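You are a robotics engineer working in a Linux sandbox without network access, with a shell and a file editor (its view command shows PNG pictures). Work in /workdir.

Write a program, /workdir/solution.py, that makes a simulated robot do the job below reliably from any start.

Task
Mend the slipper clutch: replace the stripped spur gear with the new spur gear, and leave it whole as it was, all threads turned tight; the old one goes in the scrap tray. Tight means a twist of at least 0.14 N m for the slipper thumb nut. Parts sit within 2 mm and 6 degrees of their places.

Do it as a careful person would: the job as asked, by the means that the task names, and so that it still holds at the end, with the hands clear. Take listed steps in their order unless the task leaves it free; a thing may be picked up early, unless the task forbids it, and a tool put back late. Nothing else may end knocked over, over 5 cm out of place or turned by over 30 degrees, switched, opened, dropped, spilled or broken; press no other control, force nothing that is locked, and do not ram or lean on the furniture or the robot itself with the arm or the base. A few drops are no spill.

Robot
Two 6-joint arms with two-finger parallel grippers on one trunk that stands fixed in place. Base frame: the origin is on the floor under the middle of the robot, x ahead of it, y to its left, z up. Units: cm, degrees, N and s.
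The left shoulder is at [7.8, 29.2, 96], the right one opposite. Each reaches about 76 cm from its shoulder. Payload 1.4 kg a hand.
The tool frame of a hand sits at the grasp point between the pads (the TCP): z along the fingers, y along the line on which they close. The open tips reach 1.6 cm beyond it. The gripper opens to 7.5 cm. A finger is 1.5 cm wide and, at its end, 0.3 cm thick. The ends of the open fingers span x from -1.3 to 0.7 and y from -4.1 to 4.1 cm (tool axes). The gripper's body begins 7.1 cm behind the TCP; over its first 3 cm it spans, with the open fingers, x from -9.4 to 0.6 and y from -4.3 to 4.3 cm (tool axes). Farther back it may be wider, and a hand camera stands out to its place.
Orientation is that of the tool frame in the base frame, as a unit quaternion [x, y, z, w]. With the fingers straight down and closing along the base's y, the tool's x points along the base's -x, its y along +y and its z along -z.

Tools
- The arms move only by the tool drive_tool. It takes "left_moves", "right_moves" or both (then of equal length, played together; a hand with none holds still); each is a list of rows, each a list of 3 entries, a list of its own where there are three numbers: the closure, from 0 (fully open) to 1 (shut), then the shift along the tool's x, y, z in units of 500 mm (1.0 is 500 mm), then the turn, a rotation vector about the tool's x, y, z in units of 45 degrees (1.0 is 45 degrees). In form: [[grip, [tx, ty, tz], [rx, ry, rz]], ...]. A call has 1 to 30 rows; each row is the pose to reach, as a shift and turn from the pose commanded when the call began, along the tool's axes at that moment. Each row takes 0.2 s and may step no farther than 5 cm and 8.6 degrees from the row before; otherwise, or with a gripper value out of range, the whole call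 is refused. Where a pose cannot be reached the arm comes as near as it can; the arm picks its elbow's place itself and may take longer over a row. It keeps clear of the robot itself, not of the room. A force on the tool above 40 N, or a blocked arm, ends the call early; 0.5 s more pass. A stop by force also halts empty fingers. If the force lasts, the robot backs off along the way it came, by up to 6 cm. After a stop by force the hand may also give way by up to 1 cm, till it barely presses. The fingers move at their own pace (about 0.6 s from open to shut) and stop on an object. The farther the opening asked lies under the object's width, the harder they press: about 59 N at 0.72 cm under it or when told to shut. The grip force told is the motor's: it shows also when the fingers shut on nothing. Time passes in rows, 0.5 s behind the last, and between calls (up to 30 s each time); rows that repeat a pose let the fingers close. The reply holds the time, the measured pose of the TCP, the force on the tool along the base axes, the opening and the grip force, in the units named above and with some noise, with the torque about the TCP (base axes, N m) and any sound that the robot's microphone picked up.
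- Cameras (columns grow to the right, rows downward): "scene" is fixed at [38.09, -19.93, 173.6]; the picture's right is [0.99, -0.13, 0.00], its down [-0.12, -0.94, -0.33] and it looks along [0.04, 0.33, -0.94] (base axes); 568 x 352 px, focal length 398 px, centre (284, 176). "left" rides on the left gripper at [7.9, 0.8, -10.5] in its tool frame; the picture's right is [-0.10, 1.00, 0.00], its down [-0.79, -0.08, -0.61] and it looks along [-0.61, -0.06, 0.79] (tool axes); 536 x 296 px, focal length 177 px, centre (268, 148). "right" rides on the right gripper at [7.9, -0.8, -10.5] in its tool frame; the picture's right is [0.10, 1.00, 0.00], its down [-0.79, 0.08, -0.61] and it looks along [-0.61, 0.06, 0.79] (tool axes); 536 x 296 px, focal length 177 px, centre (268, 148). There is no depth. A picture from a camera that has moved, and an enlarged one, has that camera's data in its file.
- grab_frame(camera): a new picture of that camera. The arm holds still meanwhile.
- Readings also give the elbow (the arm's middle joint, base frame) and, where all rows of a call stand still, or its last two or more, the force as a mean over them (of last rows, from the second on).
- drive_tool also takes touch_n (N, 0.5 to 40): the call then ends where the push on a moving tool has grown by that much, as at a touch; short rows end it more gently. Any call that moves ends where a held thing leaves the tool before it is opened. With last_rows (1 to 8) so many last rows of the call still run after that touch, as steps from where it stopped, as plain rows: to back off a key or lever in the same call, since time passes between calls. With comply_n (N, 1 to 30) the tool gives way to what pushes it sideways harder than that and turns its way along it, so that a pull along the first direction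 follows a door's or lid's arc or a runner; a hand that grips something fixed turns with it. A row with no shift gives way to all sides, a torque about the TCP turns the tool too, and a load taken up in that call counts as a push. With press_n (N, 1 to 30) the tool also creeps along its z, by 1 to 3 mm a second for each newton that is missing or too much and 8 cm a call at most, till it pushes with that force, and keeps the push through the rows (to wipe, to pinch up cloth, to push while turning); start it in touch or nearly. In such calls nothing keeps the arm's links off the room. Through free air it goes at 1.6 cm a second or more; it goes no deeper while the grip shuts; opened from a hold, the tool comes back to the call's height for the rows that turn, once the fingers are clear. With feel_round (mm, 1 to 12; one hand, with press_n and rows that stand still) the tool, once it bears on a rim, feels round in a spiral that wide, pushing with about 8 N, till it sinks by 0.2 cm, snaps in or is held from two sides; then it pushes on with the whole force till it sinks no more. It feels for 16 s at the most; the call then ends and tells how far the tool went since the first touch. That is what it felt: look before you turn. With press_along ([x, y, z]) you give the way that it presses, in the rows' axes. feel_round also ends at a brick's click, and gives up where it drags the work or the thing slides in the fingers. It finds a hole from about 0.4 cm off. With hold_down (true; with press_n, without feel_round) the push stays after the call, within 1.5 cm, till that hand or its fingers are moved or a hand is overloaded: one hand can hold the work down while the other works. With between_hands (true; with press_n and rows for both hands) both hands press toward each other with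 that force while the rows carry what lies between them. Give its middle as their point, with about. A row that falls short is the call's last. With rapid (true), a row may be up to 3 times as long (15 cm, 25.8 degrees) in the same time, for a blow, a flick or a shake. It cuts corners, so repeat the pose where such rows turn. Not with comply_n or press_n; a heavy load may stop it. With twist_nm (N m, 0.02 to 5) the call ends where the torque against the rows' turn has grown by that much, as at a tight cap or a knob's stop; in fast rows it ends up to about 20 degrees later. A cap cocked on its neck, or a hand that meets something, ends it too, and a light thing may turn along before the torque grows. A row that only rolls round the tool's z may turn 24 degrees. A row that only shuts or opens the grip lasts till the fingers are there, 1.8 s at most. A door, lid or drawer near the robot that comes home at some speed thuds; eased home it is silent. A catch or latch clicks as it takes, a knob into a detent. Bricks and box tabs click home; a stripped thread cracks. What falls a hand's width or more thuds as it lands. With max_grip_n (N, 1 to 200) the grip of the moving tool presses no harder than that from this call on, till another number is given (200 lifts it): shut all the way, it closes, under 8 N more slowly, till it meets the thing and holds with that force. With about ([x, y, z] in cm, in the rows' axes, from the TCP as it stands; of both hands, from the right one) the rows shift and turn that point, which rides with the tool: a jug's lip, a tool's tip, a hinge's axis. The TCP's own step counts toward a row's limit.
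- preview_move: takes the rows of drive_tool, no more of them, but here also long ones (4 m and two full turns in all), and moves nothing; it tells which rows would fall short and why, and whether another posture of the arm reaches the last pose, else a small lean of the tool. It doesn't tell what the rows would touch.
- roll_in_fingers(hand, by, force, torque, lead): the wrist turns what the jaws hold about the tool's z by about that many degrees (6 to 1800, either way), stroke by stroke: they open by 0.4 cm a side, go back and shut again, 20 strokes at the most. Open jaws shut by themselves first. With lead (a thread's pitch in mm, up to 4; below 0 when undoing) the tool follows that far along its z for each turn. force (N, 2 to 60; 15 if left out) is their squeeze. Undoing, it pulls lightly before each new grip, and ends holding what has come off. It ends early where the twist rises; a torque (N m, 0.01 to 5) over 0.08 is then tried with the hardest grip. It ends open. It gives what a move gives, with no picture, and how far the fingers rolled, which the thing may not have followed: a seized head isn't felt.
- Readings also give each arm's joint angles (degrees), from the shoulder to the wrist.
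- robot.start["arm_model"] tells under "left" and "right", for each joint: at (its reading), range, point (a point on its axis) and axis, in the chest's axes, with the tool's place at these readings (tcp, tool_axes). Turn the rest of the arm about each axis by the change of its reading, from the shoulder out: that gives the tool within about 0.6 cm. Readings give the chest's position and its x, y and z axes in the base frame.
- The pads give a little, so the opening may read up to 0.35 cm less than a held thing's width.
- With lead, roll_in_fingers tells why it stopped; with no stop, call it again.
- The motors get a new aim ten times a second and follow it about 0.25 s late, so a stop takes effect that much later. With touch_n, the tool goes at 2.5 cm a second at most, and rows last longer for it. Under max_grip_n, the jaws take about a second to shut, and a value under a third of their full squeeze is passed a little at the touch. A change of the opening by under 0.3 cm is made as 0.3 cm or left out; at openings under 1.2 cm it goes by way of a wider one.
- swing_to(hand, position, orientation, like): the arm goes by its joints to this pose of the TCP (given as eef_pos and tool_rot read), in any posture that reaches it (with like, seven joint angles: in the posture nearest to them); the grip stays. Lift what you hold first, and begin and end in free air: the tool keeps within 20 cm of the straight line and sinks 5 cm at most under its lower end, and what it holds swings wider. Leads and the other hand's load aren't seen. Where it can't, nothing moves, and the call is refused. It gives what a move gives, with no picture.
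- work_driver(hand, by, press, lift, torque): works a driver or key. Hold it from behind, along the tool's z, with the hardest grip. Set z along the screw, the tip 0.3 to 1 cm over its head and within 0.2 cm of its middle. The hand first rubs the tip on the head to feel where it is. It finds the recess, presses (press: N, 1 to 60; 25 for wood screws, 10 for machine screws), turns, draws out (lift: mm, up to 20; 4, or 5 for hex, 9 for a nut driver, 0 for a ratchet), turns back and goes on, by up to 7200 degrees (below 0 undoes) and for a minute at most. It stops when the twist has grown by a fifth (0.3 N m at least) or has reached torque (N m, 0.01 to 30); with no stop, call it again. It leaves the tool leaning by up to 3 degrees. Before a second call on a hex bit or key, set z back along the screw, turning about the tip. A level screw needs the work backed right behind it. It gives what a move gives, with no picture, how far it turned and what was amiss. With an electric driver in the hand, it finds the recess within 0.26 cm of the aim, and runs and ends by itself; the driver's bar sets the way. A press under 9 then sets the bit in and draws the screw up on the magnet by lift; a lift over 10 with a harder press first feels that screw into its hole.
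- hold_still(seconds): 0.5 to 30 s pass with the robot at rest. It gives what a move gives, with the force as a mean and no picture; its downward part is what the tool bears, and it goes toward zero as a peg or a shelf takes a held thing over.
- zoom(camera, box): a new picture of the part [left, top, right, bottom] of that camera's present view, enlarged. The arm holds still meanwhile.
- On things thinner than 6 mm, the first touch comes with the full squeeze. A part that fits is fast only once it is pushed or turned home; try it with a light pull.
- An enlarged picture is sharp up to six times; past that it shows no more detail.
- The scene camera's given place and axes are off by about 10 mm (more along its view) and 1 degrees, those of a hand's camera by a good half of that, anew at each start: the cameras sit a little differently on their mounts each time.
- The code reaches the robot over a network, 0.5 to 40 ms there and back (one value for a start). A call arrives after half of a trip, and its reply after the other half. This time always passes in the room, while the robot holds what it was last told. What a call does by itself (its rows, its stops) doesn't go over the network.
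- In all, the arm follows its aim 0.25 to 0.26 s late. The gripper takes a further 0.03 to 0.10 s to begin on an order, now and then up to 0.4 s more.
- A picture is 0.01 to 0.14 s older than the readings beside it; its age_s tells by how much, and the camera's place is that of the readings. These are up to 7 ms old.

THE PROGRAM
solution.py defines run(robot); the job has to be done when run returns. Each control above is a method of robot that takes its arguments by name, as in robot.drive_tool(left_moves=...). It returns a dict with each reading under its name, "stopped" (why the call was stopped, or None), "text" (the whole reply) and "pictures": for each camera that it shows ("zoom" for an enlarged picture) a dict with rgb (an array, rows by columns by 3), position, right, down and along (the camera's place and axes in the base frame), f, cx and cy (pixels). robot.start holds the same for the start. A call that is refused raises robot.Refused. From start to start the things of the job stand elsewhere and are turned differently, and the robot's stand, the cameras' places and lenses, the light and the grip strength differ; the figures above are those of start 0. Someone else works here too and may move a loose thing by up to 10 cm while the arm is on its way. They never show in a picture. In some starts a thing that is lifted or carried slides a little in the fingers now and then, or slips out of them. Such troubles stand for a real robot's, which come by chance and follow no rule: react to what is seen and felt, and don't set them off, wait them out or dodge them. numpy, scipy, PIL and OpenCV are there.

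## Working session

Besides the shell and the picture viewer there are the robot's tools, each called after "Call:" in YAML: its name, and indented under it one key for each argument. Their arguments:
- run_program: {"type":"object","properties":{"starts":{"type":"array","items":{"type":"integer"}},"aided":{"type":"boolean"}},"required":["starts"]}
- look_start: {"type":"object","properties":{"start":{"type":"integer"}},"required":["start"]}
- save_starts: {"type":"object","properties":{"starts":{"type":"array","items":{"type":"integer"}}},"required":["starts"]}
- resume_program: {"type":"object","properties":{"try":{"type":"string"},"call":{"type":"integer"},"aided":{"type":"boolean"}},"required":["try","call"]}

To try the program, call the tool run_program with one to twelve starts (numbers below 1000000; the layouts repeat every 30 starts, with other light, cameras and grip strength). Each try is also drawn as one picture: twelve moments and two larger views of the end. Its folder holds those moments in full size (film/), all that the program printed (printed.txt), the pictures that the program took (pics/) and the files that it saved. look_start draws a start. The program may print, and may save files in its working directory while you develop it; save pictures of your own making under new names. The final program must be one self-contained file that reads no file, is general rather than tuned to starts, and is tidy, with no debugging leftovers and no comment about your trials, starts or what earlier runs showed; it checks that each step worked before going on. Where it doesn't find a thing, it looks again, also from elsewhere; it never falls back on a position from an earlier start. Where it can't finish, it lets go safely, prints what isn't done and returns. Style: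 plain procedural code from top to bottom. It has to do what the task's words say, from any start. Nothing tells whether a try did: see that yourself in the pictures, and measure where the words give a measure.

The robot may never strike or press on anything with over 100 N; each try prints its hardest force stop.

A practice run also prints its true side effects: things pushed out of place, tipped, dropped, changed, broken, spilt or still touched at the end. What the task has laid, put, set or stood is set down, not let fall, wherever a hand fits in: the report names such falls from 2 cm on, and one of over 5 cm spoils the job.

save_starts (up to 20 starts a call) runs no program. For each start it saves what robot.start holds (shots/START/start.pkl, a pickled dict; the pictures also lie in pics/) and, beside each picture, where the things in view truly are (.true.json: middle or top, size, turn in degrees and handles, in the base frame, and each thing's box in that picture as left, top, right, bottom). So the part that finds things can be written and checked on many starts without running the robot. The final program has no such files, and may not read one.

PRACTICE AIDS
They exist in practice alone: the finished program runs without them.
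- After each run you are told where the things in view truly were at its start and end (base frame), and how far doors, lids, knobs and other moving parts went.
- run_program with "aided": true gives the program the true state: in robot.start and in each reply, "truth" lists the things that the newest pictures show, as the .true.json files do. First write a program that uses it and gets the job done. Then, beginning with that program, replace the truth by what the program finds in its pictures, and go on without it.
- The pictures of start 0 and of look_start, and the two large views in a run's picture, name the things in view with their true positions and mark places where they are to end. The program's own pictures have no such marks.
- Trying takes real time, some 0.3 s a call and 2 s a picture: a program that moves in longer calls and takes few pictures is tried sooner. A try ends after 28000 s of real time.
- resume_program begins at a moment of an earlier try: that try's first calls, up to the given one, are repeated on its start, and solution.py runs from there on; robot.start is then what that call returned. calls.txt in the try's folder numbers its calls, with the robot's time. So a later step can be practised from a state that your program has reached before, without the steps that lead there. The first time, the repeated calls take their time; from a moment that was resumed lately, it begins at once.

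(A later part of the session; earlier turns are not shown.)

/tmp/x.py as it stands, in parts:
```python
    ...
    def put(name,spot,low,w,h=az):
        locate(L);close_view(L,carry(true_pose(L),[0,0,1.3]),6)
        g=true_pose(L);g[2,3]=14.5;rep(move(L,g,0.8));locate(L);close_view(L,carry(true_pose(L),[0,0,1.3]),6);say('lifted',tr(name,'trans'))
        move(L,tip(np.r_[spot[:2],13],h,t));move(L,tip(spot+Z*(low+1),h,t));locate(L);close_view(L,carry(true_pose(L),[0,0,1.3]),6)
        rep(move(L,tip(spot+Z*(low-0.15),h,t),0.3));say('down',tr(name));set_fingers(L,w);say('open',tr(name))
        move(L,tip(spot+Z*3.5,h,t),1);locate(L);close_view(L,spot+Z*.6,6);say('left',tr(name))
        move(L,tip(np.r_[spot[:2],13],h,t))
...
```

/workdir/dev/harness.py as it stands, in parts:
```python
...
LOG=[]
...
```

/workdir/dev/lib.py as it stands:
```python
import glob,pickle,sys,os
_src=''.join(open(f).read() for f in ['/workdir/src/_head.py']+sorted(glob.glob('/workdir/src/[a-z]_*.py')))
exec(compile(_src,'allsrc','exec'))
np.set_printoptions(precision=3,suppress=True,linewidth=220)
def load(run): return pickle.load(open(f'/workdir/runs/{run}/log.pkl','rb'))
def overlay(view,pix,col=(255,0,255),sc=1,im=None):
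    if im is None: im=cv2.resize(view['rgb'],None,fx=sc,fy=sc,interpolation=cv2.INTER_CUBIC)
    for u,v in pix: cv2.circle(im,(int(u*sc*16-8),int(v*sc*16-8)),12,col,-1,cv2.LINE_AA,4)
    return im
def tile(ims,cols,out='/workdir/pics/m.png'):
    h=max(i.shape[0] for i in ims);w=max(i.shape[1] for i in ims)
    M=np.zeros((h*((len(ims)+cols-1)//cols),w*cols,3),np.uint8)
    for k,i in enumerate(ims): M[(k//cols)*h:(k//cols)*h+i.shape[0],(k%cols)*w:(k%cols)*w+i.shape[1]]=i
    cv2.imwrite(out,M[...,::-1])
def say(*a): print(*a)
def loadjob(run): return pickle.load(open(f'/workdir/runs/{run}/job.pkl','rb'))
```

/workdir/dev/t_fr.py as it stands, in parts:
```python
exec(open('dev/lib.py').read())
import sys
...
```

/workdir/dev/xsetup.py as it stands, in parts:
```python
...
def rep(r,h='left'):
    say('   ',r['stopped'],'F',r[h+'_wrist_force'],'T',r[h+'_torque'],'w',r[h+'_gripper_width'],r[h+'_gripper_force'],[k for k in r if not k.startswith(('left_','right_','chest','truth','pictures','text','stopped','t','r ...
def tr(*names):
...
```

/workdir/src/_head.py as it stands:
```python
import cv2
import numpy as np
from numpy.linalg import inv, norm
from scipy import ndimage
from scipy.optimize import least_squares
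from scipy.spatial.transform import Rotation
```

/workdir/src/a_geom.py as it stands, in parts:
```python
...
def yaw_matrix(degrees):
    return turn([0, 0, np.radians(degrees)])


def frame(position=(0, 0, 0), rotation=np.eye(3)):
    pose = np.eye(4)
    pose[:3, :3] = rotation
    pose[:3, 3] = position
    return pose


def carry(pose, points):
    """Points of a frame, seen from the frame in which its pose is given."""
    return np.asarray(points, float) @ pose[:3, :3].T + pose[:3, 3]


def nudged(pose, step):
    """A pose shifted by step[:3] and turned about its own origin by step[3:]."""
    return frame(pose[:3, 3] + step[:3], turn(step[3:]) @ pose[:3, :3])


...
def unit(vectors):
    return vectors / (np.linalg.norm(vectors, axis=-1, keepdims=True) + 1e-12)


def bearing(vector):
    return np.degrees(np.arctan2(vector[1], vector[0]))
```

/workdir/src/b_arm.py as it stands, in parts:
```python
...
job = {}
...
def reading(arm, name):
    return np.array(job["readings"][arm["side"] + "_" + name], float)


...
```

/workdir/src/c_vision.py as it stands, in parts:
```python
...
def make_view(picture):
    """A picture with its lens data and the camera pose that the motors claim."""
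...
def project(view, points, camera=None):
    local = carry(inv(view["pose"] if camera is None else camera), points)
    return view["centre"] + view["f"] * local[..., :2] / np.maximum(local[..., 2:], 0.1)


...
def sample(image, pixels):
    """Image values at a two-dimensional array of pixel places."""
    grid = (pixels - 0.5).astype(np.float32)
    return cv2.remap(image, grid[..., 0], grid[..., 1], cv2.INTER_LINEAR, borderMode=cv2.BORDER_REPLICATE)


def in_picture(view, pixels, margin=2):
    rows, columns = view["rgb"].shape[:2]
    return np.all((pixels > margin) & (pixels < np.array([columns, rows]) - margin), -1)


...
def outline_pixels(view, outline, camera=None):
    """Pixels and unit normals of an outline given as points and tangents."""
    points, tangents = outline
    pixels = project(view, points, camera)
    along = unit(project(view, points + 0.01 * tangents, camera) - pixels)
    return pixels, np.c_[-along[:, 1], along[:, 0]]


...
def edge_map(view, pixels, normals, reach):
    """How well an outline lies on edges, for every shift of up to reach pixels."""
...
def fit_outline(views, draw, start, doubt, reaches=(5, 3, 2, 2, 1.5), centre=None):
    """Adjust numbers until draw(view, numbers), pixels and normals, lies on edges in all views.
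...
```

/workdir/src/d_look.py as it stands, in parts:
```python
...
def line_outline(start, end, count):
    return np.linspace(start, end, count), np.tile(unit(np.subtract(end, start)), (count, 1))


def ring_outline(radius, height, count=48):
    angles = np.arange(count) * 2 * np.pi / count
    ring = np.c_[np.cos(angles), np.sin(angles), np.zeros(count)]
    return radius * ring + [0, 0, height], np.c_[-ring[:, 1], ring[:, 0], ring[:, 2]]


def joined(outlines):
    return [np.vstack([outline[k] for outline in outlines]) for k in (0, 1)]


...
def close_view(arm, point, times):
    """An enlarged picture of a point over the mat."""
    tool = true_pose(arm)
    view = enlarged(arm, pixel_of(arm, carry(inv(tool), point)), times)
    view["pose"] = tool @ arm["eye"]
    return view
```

```bash
cd /workdir; grep -v locate runs/014_start3/notes.txt | cut -c1-190 | tail -n +15
```

```text
[70] t=156.2 turned [('humb nut', [0.07, 0.92, 10.8], 63.0, 0)]
[74] t=166.8 turned [('humb nut', [0.07, 0.92, 10.8], -177.0, 0)]
[78] t=177.3 turned [('humb nut', [0.07, 0.92, 10.8], -58.0, 0)]
[82] t=188.2 turned [('humb nut', [-0.0, 0.99, 10.9], 62.0, 0)]
[86] t=199.0 turned [('humb nut', [0.07, 0.92, 10.9], -177.0, 0)]
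[90] t=209.7 turned [('humb nut', [0.07, 0.92, 10.9], -59.0, 0)]
[94] t=220.5 turned [('humb nut', [-0.0, 0.99, 10.9], 61.0, 0)]
[97] t=222.3     None F [0.3, -0.6, -1.6] T [-0.07, -0.06, 0.0] w 2.02 16.5 []
[99] t=222.3 lifted [('humb nut', [-0.28, 0.85, 13.5], 61.0, 1), ('smission', [-2.33, 0.92, 5.3], -45.0, 0)]
[104] t=229.2     None F [0.3, -1.7, 2.8] T [0.06, 0.0, 0.04] w 2.02 16.6 ['left hand out of reach, approached as far as the arm can']
[104] t=229.2 down [('humb nut', [-12.66, -5.16, 1.1], 1.0, 1)]
[105] t=230.1 open [('humb nut', [-12.66, -5.16, 0.5], 1.0, 0)]
[108] t=231.8 left [('humb nut', [-12.66, -5.16, 0.5], 1.0, 0)]
[117] t=241.6 fine 2 [-0.013 -0.002 -0.274 -0.007  0.179  0.086]
[120] t=243.2     None F [-2.2, 1.2, 0.4] T [-0.06, 0.0, -0.01] w 1.04 27.9 []
[120] t=243.2 took [('r spring', [-0.0, 0.99, 9.2], -44.0, 0)]
[123] t=245.5     None F [0.4, 0.7, -2.1] T [0.0, -0.08, 0.07] w 1.04 27.5 []
[125] t=245.5 lifted [('r spring', [-0.07, 0.92, 13.4], -44.0, 1), ('smission', [-2.33, 0.92, 5.3], -45.0, 0)]
[130] t=251.7     None F [0.7, 0.2, 2.4] T [0.0, 0.06, 0.04] w 1.04 26.8 []
[130] t=251.7 down [('r spring', [-13.08, 4.31, 0.8], -44.0, 1)]
[131] t=252.6 open [('r spring', [-13.08, 4.31, 0.6], -47.0, 0)]
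[134] t=254.3 left [('r spring', [-13.08, 4.31, 0.6], -47.0, 0)]
[143] t=263.6 fine 2 [-0.032  0.023 -0.076  0.282 -0.185 -0.108]
[146] t=265.5     None F [1.4, 0.1, 2.3] T [0.05, 0.08, -0.02] w 1.7 17.1 []
[146] t=265.5 took [('er plate', [0.07, 0.92, 7.9], -46.0, 1)]
[149] t=267.9     None F [0.0, -0.2, -2.3] T [-0.02, -0.04, 0.03] w 1.7 17.1 []
[151] t=267.9 lifted [('er plate', [-0.14, 0.85, 13.0], -46.0, 0), ('smission', [-2.33, 0.92, 5.3], -45.0, 0)]
[156] t=273.9     None F [0.0, -1.0, 1.4] T [0.02, 0.01, 0.01] w 1.7 16.3 []
[156] t=273.9 down [('er plate', [-7.07, 8.77, 0.6], -46.0, 0)]
[157] t=274.8 open [('er plate', [-7.07, 8.77, 0.6], -46.0, 0)]
[160] t=276.5 left [('er plate', [-7.07, 8.77, 0.6], -46.0, 0)]
[169] t=285.8 fine 2 [ 0.049  0.071 -0.192  0.225 -0.069 -0.109]
[172] t=287.6     None F [0.2, 0.1, -0.4] T [0.0, -0.05, 0.01] w 5.26 16.7 []
[172] t=287.6 took [('pur gear', [0.07, 0.92, 6.9], -45.0, 0)]
[175] t=290.5     None F [0.3, -0.2, -1.8] T [0.01, -0.05, 0.0] w 5.24 16.5 []
[177] t=290.5 lifted [('pur gear', [-0.14, 0.85, 13.5], -45.0, 1), ('smission', [-2.33, 0.92, 5.3], -45.0, 0)]
[182] t=296.4     None F [4.0, -1.5, -0.3] T [0.06, 0.03, -0.02] w 5.22 16.0 []
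[182] t=296.4 down [('pur gear', [15.34, 2.9, 1.0], -51.0, 0)]
[183] t=297.4 open [('pur gear', [15.41, 2.83, 0.8], -51.0, 0)]
[186] t=299.1 left [('pur gear', [15.41, 2.83, 0.8], -51.0, 0)]
[206] t=317.7 fine 2 [-0.066 -0.022 -0.048 -0.253  0.093  0.049]
[209] t=319.7     None F [-1.0, -0.8, 4.3] T [0.06, -0.06, 0.06] w 5.2 16.2 []
[209] t=319.7 took [('pur gear', [-2.26, -10.75, 0.4], -51.0, 0)]
```

```bash
cd /workdir; cat > /tmp/a.py <<'E'
exec(open('dev/lib.py').read())
L=load('014_start3')
print(L[104][2]['text'][-500:])
ims=[]
for i,(n,k,r) in enumerate(L):
    if n=='zoom' and k['box'][2]-k['box'][0]<140 and i>90:
        im=r['pictures']['zoom']['rgb'].copy();cv2.putText(im,str(i),(5,20),0,.7,(255,255,0),2);ims.append(im)
print(len(ims))
tile(ims[:15],3);tile(ims[15:],3,'pics/m2.png')
E
python3 /tmp/a.py
```

```text
ody; short by 0.3 cm and 0.0 degrees)
right_eef_pos: [24.63, -30.26, 101.15]
right_tool_rot: [0.0, 1.0, -0.003, 0.002]
right_wrist_force: [0.6, 0.6, -0.2]
right_torque: [0.01, -0.02, -0.01]
right_gripper_width: 7.5
right_gripper_force: 0.1
right_joint angles: [-0.3, -9.0, 0.0, 105.6, 83.1, 90.4, -0.3]
right_elbow: [3.89, -30.0, 122.08]
left joints allow a turn about the tool's z of: [110.0, -120.0]
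chest position: [0.01, 0.01, 96.0]
chest axes: [[1.0, 0.0, 0.0], [0.0, 1.0, 0.0], [0.0, 0.0, 1.0]]
30
```

View /workdir/pics/m.png

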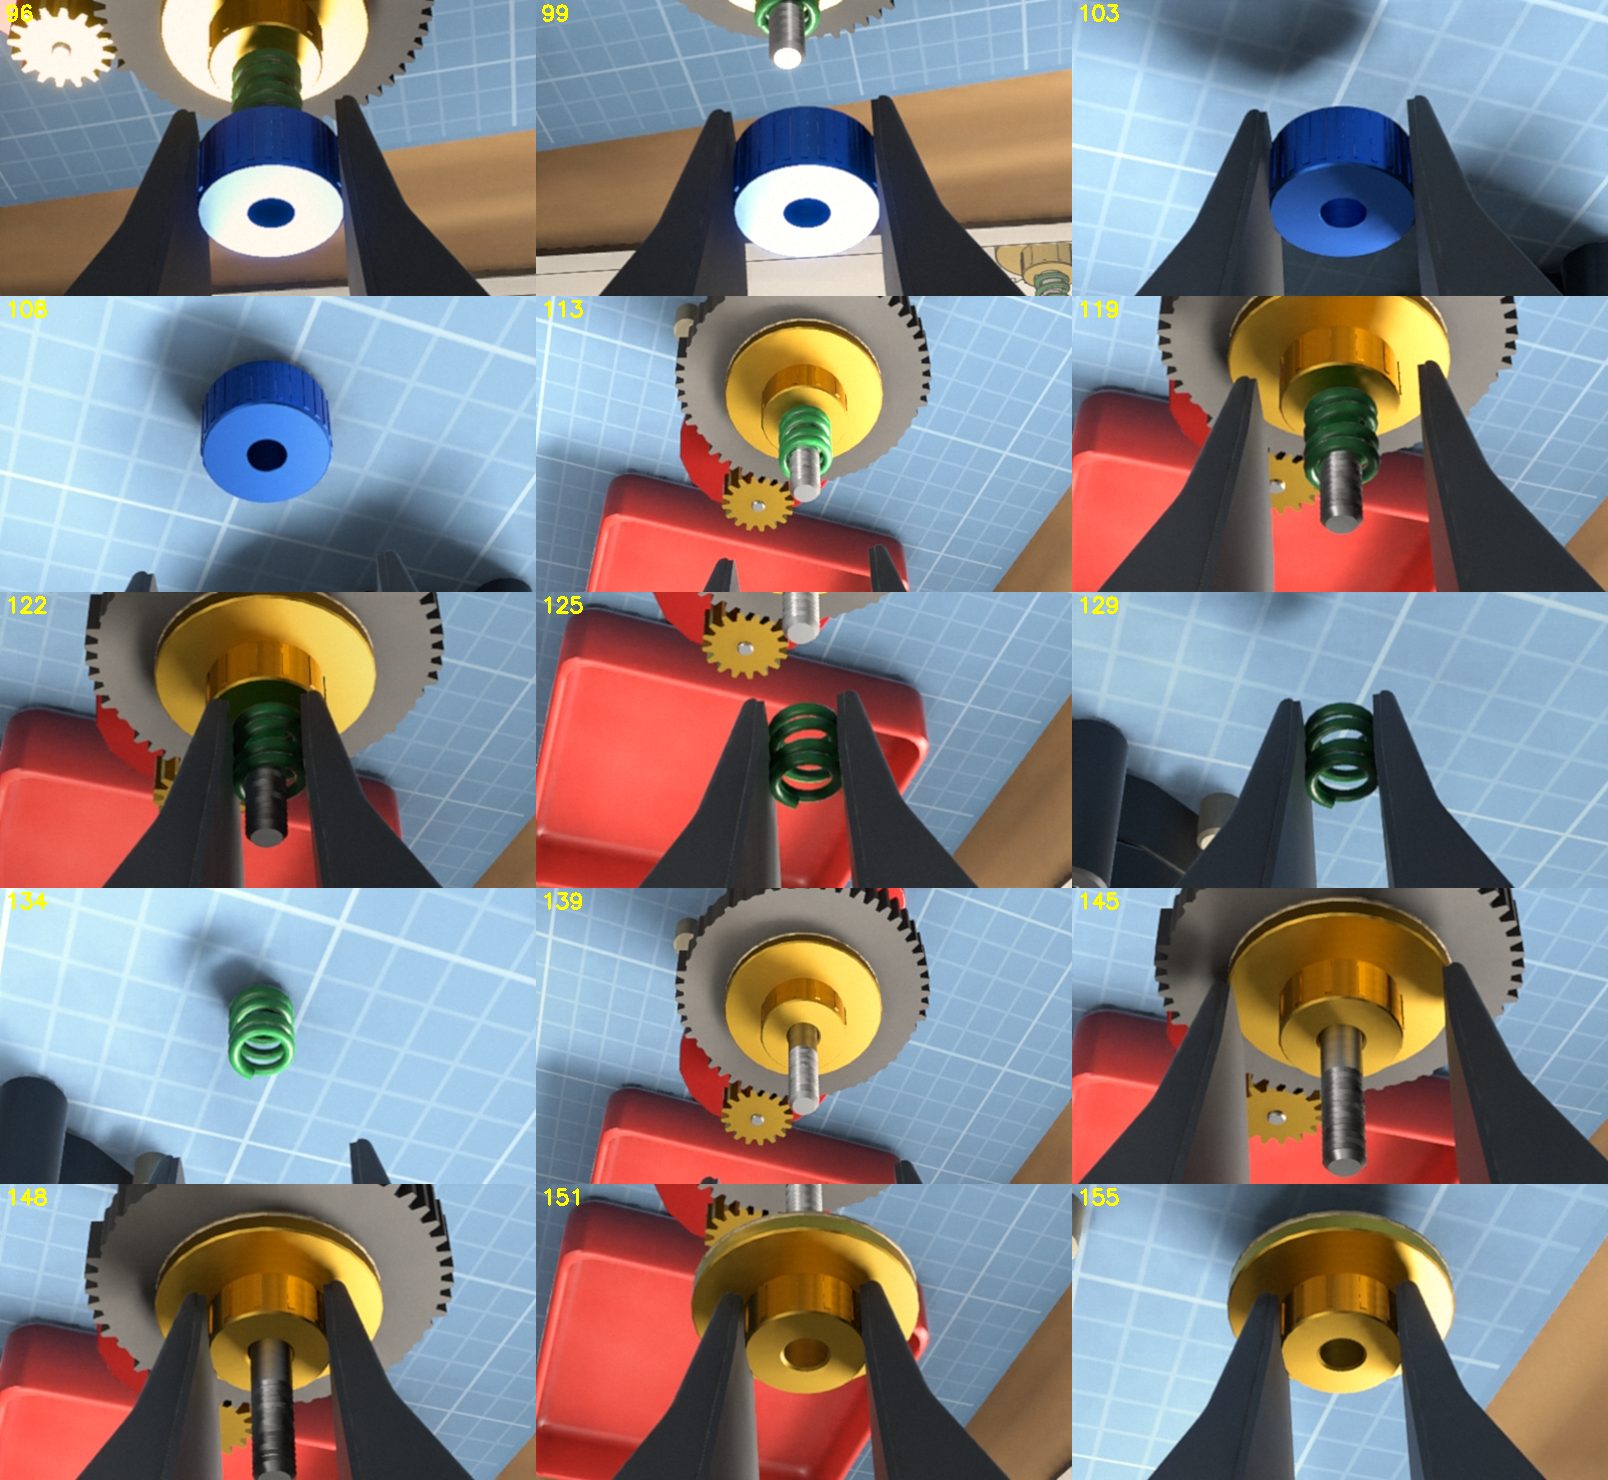

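View /workdir/pics/m2.png

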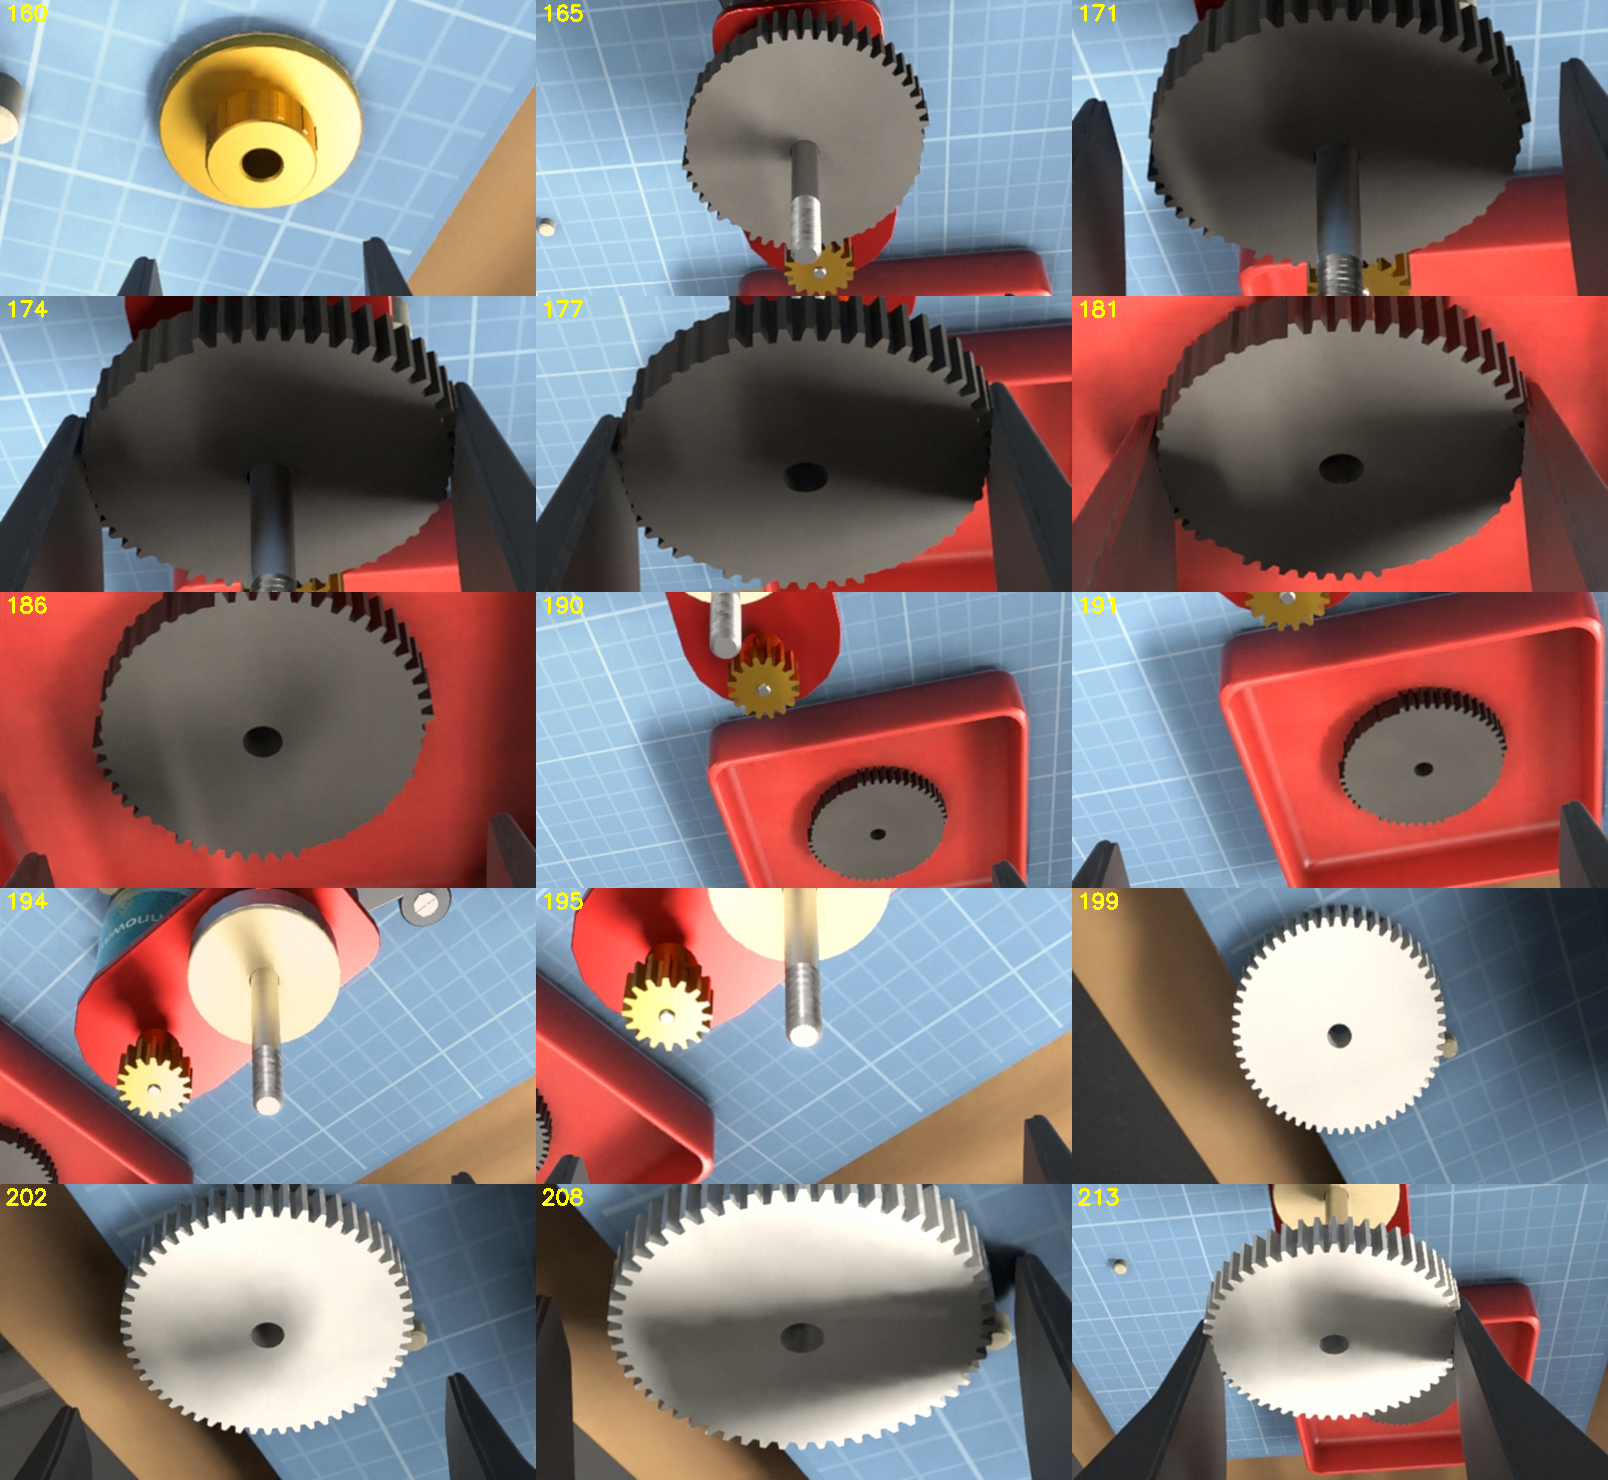

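```bash
cd /workdir; python3 - <<'E'
import pickle
L=pickle.load(open('/workdir/runs/014_start3/log.pkl','rb'))
print([l for l in L[104][2]['text'].split('\n') if 'reach' in l])
E
cat > dev/views.py <<'E'
import re
def all_views(run):
    """close views with camera pose, keyed by call number"""
    L=load(run);Jb=loadjob(run)
    nums=[int(m.group(1)) for m in re.finditer(r'^\[(\d+)\] t=\S+ locate \w+ \[',open(f'/workdir/runs/{run}/notes.txt').read(),re.M)]
    looks=dict(zip(nums,Jb['looks']));V={};last=None;w=7.5
    for i,(n,k,r) in enumerate(L):
        if n=='drive_tool' and 'left_moves' in k: last=None
        w=r.get('left_gripper_width',w)
        if n=='zoom' and k['camera']=='left':
            if i in looks: last=looks[i][2]
            if last is not None:
                v=make_view(r['pictures']['zoom']);v['tool']=last;v['pose']=last@Jb['left']['eye'];v['opening']=w;v['n']=i;V[i]=v
    return V,Jb
E
cat > /tmp/a.py <<'E'
exec(open('dev/lib.py').read());exec(open('dev/views.py').read())
V,Jb=all_views('014_start3');print(sorted(V))
ims=[]
for i,c,rings in [(108,(-12.66,-5.16),[(1,0),(1,1.1),(.31,1.1)]),(160,(-7.07,8.77),[(1.7,0),(1.7,.35),(.9,.35),(.9,1.2),(.32,1.2)]),(202,(-2.26,-10.85),[(2.65,0),(2.65,.8),(2.42,.8),(.32,.8)]),(194,(.07,.95),[(1.7,6.5),(.3,6.5),(.3,10.6),(.21,10.7)]),(134,(-13.08,4.31),[(.59,.1),(.59,1.2)]),(139,(.07,.95),[(1.7,7.3),(1.7,7.65),(.9,7.65),(.9,8.5),(.3,8.5),(.21,10.7),(2.65,7.3)])]:
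    v=V[i];o=joined([ring_outline(r,h,60) for r,h in rings]);o[0]=o[0]+[c[0],c[1],0]
    ims.append(overlay(v,outline_pixels(v,o)[0],sc=2)[:,186:886])
tile(ims,3)
E
python3 /tmp/a.py
```

```text
["left hand out of reach, approached as far as the arm can: row 5 (row 5: the arm would meet the robot's body; short by 0.3 cm and 0.0 degrees)"]
[3, 8, 10, 11, 13, 14, 16, 17, 20, 95, 96, 98, 99, 102, 103, 107, 108, 112, 113, 118, 119, 121, 122, 124, 125, 128, 129, 133, 134, 138, 139, 144, 145, 147, 148, 150, 151, 154, 155, 159, 160, 164, 165, 170, 171, 173, 174, 176, 177, 180, 181, 185, 186, 193, 194, 195, 198, 199, 201, 202, 207, 208, 212, 213]
```

View /workdir/pics/m.png

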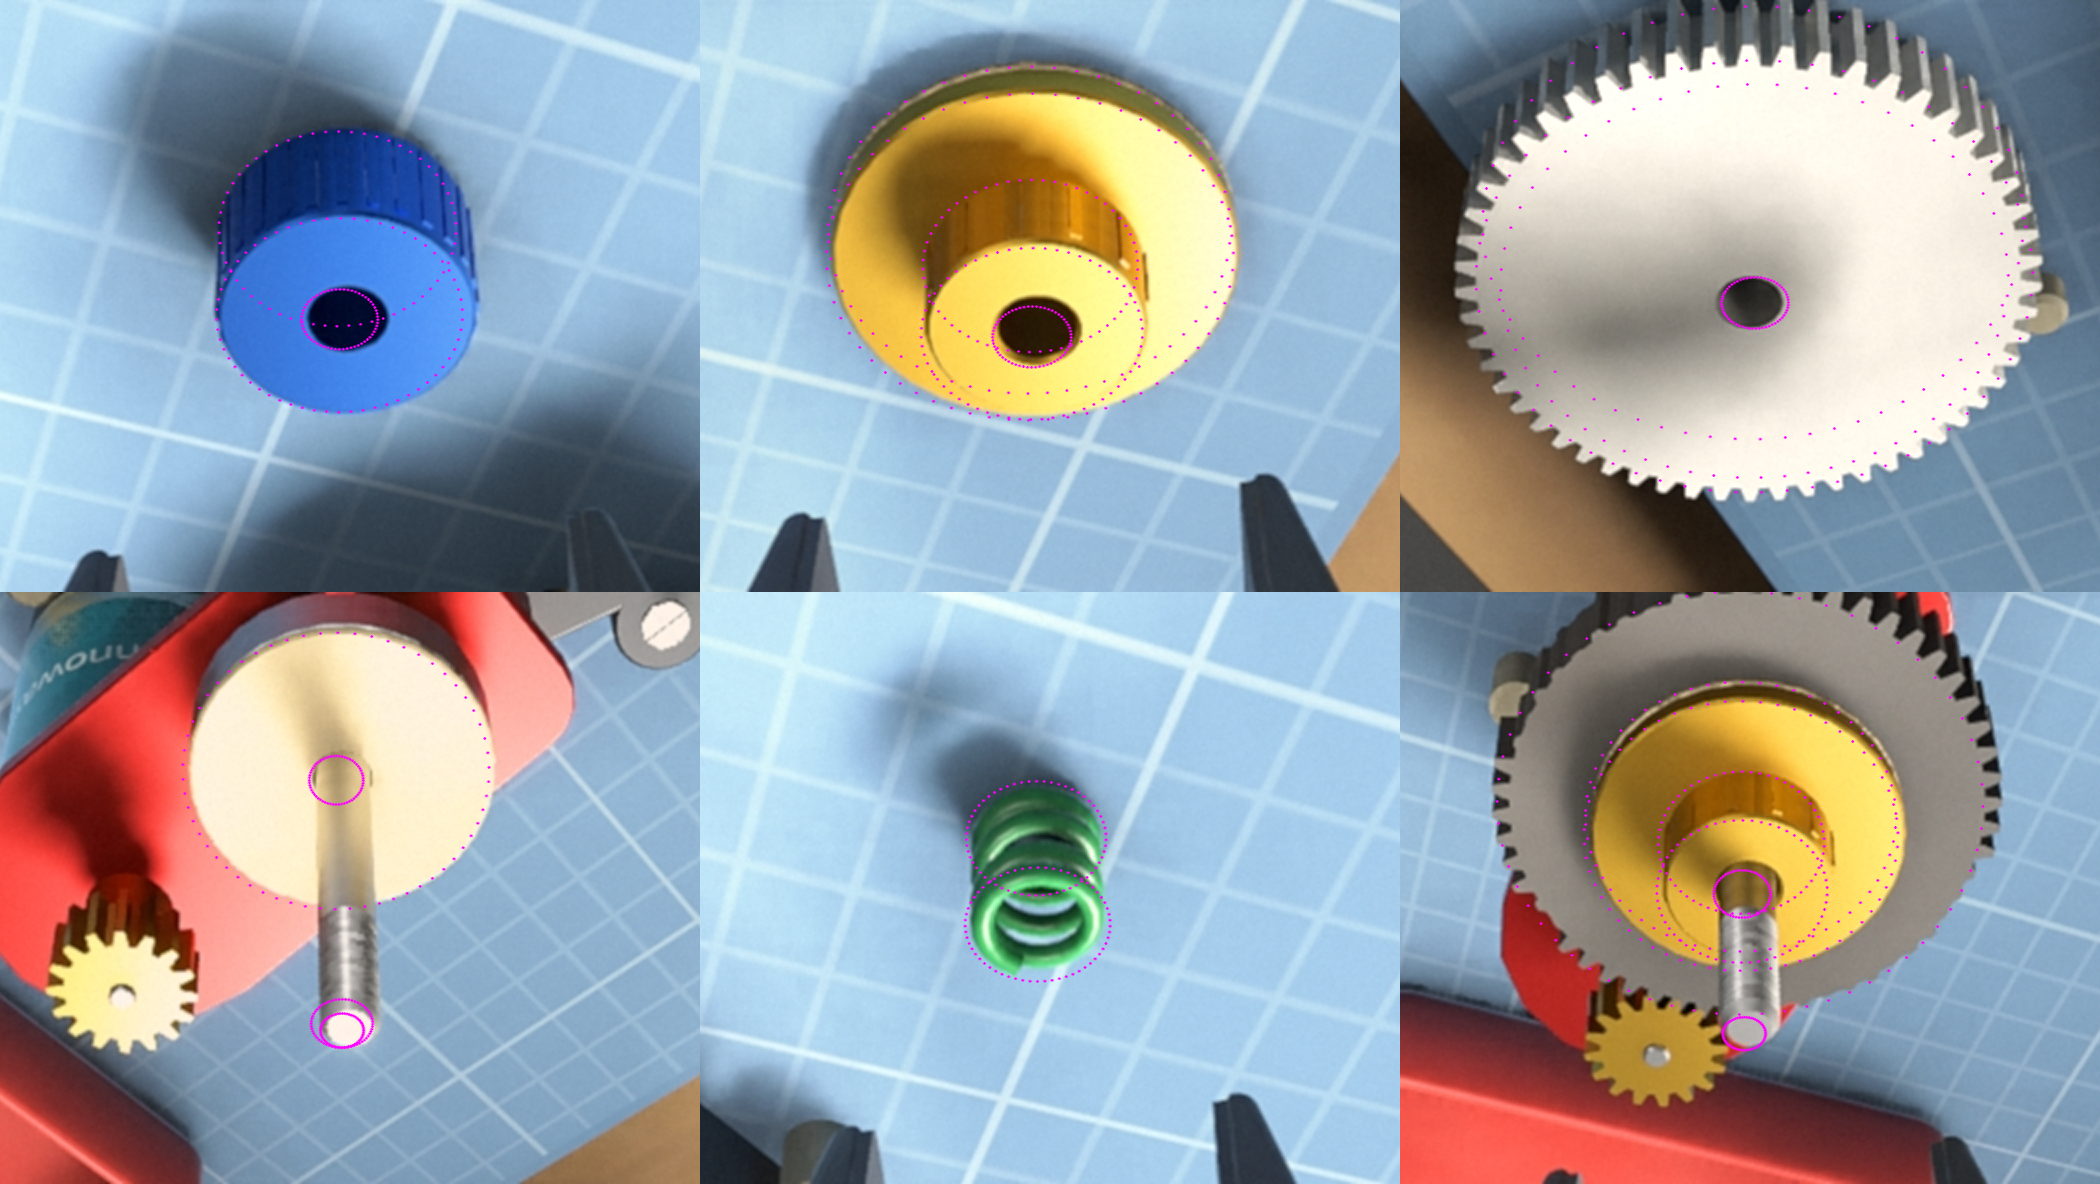

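```bash
cd /workdir; cat > src/e_parts.py <<'E'

# ---------------------------------------------------------------- the parts and their outlines
# A part's frame has its origin in the middle of its foot. Solids are (radius, bottom, top).

SOLIDS = {"nut": [(1.0, 0, 1.1)], "spring": [(0.57, 0, 1.3)], "plate": [(1.7, 0, 0.35), (0.9, 0.35, 1.15)],
          "old gear": [(2.45, 0, 0.8)], "new gear": [(2.45, 0, 0.8)],
          "shaft": [(1.7, 6.4, 6.5), (0.3, 6.5, 10.62), (0.22, 10.62, 10.7)]}
BORES = {"nut": 0.31, "plate": 0.33, "old gear": 0.32, "new gear": 0.32}
TEETH, TOOTH_TIP = 54, 2.67
COIL = [0.47, 0.09, 3.5]


def solid_outline(radius, bottom, top, eye, toothed=False):
    if toothed:
        tips, roots = ring_outline(TOOTH_TIP, top, TEETH), ring_outline(radius, top, TEETH)
        flanks = [[part @ yaw_matrix(side * 80 / TEETH) for part in
                   (ring_outline((radius + TOOTH_TIP) / 2, top, TEETH)[0],
                    unit(ring_outline(1, 0, TEETH)[0]) @ yaw_matrix(-20 * side))] for side in (-1, 1)]
        return joined([tips, [part @ yaw_matrix(180 / TEETH) for part in roots]] + flanks)
    count = int(24 + 30 * radius)
    edges = [ring_outline(radius, top, count), ring_outline(radius, bottom, count)]
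    for side in (-1, 1):
        edge = yaw_matrix(bearing(eye) + side * np.degrees(np.arccos(min(1, radius / norm(eye[:2])))))[:, 0] * radius
        edges.append(line_outline(edge + [0, 0, bottom], edge + [0, 0, top], int(10 * (top - bottom)) + 1))
    return joined(edges)


def coil_outline(eye):
    radius, wire, turns = COIL
    share = np.linspace(0, 1, 110)
    angle = 2 * np.pi * turns * share
    line = np.c_[radius * np.cos(angle), radius * np.sin(angle), wire + (1.3 - 2 * wire) * share]
    tangents = unit(np.gradient(line, axis=0))
    across = wire * unit(np.cross(tangents, eye - line))
    points, twice = np.vstack([line + across, line - across]), np.vstack([tangents, tangents])
    rays, offsets = unit(eye - points)[:, None], line[None] - points[:, None]
    ahead = np.sum(offsets * rays, 2)
    free = ~np.any((ahead > 2 * wire) & (np.sum(offsets ** 2, 2) - ahead ** 2 < (0.9 * wire) ** 2), 1)
    return points[free], twice[free]


def part_outline(name, eye):
    if name == "spring":
        return coil_outline(eye)
    edges = [solid_outline(*solid, eye, "gear" in name) for solid in SOLIDS[name]]
    if name in BORES:
        edges.append(ring_outline(BORES[name], SOLIDS[name][-1][2], 36))
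    return joined(edges)


def hidden(view, points, things):
    """Which points lie behind the fingers or behind the solids of these (name, pose) things."""
    steps = np.r_[0.05:1:0.05, 1:8:0.12]
    ways = points[:, None] + steps[:, None] * unit(view["pose"][:3, 3] - points)[:, None]
    x, y, z = np.moveaxis(carry(inv(view["tool"]), ways), -1, 0)
    y = np.abs(y) - 0.5165 * view["opening"]
    inside = (z < 1.65) & (x < 0.67) & (x > 0.9 * z - 2.1) & (y > -0.12) & (y < 0.55 - 0.19 * z)
    for name, pose in things:
        local = carry(inv(pose), ways)
        for radius, bottom, top in SOLIDS[name]:
            inside |= ((np.hypot(local[..., 0], local[..., 1]) < radius - 0.02)
                       & (local[..., 2] > bottom + 0.005) & (local[..., 2] < top - 0.005))
    return inside.any(1)


def seen_outline(view, name, pose, others=()):
    """The edges of a part at this pose that the view can see, in the part's frame."""
    points, tangents = part_outline(name, carry(inv(pose), view["pose"][:3, 3]))
    things = list(others) + ([] if name == "spring" else [(name, pose)])
    free = ~hidden(view, carry(pose, points), things) & in_picture(view, project(view, carry(pose, points)), -20)
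    return points[free], tangents[free]


def drawn(view, outline, pose):
    return outline_pixels(view, (carry(pose, outline[0]), outline[1] @ pose[:3, :3].T))
E
python3 - <<'E'
import re
s=open('/workdir/src/d_look.py').read()
s=s.replace('''    view["pose"] = tool @ arm["eye"]
    return view''','''    view.update(pose=tool @ arm["eye"], tool=tool, opening=float(reading(arm, "gripper_width")))
    job.setdefault("views", {})[len(LOG) - 1] = {k: view[k] for k in ("pose", "tool", "opening")}  #D
    return view''')
open('/workdir/src/d_look.py','w').write(s)
E
cat > /tmp/a.py <<'E'
exec(open('dev/lib.py').read());exec(open('dev/views.py').read())
V,Jb=all_views('014_start3')
v=V[199];c=np.array([-2.26,-10.85,0.8])
o=ring_outline(.32,0,36)
x,sh=fit_outline([v],lambda v,x:outline_pixels(v,(o[0]*x[2]+c+[x[0],x[1],0],o[1])),[0,0,1],[1,1,1],(8,5,3,2));print(x,sh);c[:2]+=x[:2]
a=np.linspace(0,2*np.pi,1500,endpoint=False);r=np.linspace(2.2,2.9,140)
P=np.stack([c[0]+r[:,None]*np.cos(a),c[1]+r[:,None]*np.sin(a),np.full((140,1500),.8)],-1)
im=sample(v['rgb'],project(v,P));F=np.abs(np.fft.rfft(im[70,:,0].astype(float)));print(np.argsort(-F)[:6])
ims=[im]
v=V[134];ims.append(cv2.resize(v['rgb'][80:210,190:330],None,fx=5,fy=5,interpolation=cv2.INTER_CUBIC))
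v=V[129];ims.append(cv2.resize(v['rgb'][95:225,200:340],None,fx=5,fy=5,interpolation=cv2.INTER_CUBIC))
M=np.zeros((790,1500,3),np.uint8);M[:140]=ims[0];M[140:,:700]=ims[1];M[140:,700:1400]=ims[2]
cv2.imwrite('pics/m.png',M[...,::-1])
E
python3 /tmp/a.py
```

```text
[-0.031 -0.044  0.968] 1.0
[0 1 2 3 4 5]
```

View /workdir/pics/m.png

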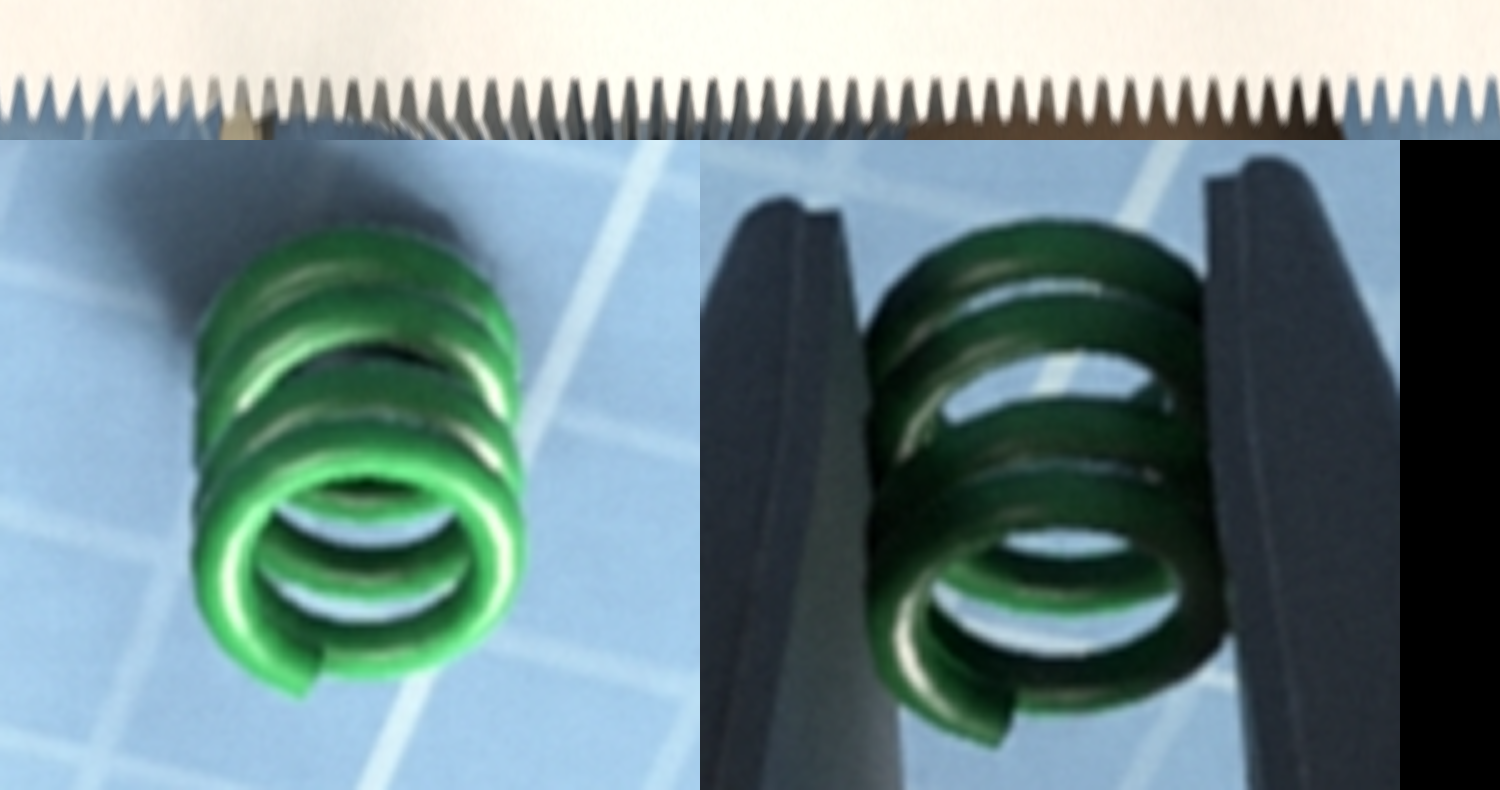

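```bash
cd /workdir; python3 - <<'E'
s=open('/workdir/src/e_parts.py').read()
s=s.replace('(2.45, 0, 0.8)','(2.58, 0, 0.8)').replace('54, 2.67','54, 2.8').replace('COIL = [0.47, 0.09, 3.5]','COIL = [0.46, 0.09, 0.09, 0.32, 0.98, 1.21]')
s=s.replace('''    radius, wire, turns = COIL
    share = np.linspace(0, 1, 110)
    angle = 2 * np.pi * turns * share
    line = np.c_[radius * np.cos(angle), radius * np.sin(angle), wire + (1.3 - 2 * wire) * share]
''','''    radius, wire = COIL[:2]
    turns = np.linspace(0, 4, 120)
    line = np.c_[radius * np.cos(2 * np.pi * turns), radius * np.sin(2 * np.pi * turns),
                 np.interp(turns, [0, 1, 3, 4], COIL[2:])]
''')
open('/workdir/src/e_parts.py','w').write(s)
E
cat > /tmp/a.py <<'E'
exec(open('dev/lib.py').read());exec(open('dev/views.py').read())
V,Jb=all_views('014_start3')
ims=[]
def dims(name,ids,p0,get,put,doubt,yaw=0,free=(.3,.3,1e-4,1e-4,1e-4,1e-4)):
    P0=frame(p0,yaw_matrix(yaw));d0=np.array(get(),float);x=np.r_[np.zeros(6),d0]
    for it in range(3):
        put(x[6:]);P=nudged(P0,x[:6])
        keep={}
        for i in ids:
            v=V[i];eye=carry(inv(P),v['pose'][:3,3])
            pts=part_outline(name,eye)[0];keep[i]=(eye,pts,~hidden(v,carry(P,pts),[] if name=='spring' else [(name,P)]))
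        def draw(v,x):
            put(x[6:]);eye,pts,k=keep[v['n']];o=part_outline(name,eye)
            if len(o[0])!=len(pts):
                j=np.argmin(((pts[:,None]-o[0][None])**2).sum(2),1);o=[o[0][j],o[1][j]]
            return drawn(v,[o[0][k],o[1][k]],nudged(P0,x[:6]))
        x,sh=fit_outline([V[i] for i in ids],draw,x,np.r_[free,doubt],(5,3,2,2) if it==0 else (3,2,2))
    print(name,x,sh)
    for i in ids[:2]: ims.append(overlay(V[i],draw(V[i],x)[0],sc=2)[:,186:886])
def putc(d): COIL[:]=list(d)
dims('spring',[134],[-13.08,4.31,0],lambda:COIL,putc,[.05]*6,0,(.3,.3,1e-4,1e-4,1e-4,.3))
def putn(d): SOLIDS['nut']=[(d[0],0,d[1])];BORES['nut']=d[2]
dims('nut',[108],[-12.66,-5.16,0],lambda:[1,1.1,.31],putn,[.1]*3)
def putp(d): SOLIDS['plate']=[(d[0],0,d[1]),(d[2],d[1],d[3])];BORES['plate']=d[4]
dims('plate',[160],[-7.07,8.77,0],lambda:[1.7,.35,.9,1.15,.33],putp,[.1]*5)
def puts(d): SOLIDS['shaft']=[(d[0],d[5]-.1,d[5]),(d[1],d[5],d[2]),(d[3],d[2],d[4])]
dims('shaft',[194,195],[.07,.92,0],lambda:[1.7,.3,10.62,.22,10.7,6.5],puts,[.1]*5+[.001])
def putg(d):
    global TOOTH_TIP
    SOLIDS['new gear']=[(d[0],0,d[1])];TOOTH_TIP=d[2];BORES['new gear']=d[3]
best=max((edge_map(V[199],*drawn(V[199],part_outline('new gear',None),frame([-2.29,-10.89,0],yaw_matrix(y))),3).max(),y) for y in np.arange(0,6.6,.5));print(best)
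dims('new gear',[199,202],[-2.29,-10.89,0],lambda:[2.58,.8,2.8,.31],putg,[.1]*4,best[1],(.3,.3,1e-4,1e-4,1e-4,.3))
tile(ims[:6],3)
E
python3 /tmp/a.py
```

```text
spring [-0.021 -0.01   0.    -0.     0.    -0.025  0.454  0.087  0.069  0.258  1.057  1.222] 0.8058823529411765
nut [-0.028  0.059  0.     0.     0.     0.     1.022  1.104  0.322] 0.7902097902097902
plate [-0.009  0.046 -0.     0.     0.     0.     1.681  0.308  0.89   1.125  0.356] 0.78
shaft [-0.084  0.048  0.    -0.    -0.    -0.     1.699  0.293 10.718  0.229 10.719  6.5  ] 0.6317460317460317
(np.float32(0.91288525), np.float64(1.0))
new gear [-0.012 -0.002  0.    -0.     0.     0.003  2.6    0.819  2.799  0.313] 0.9503968253968254
```

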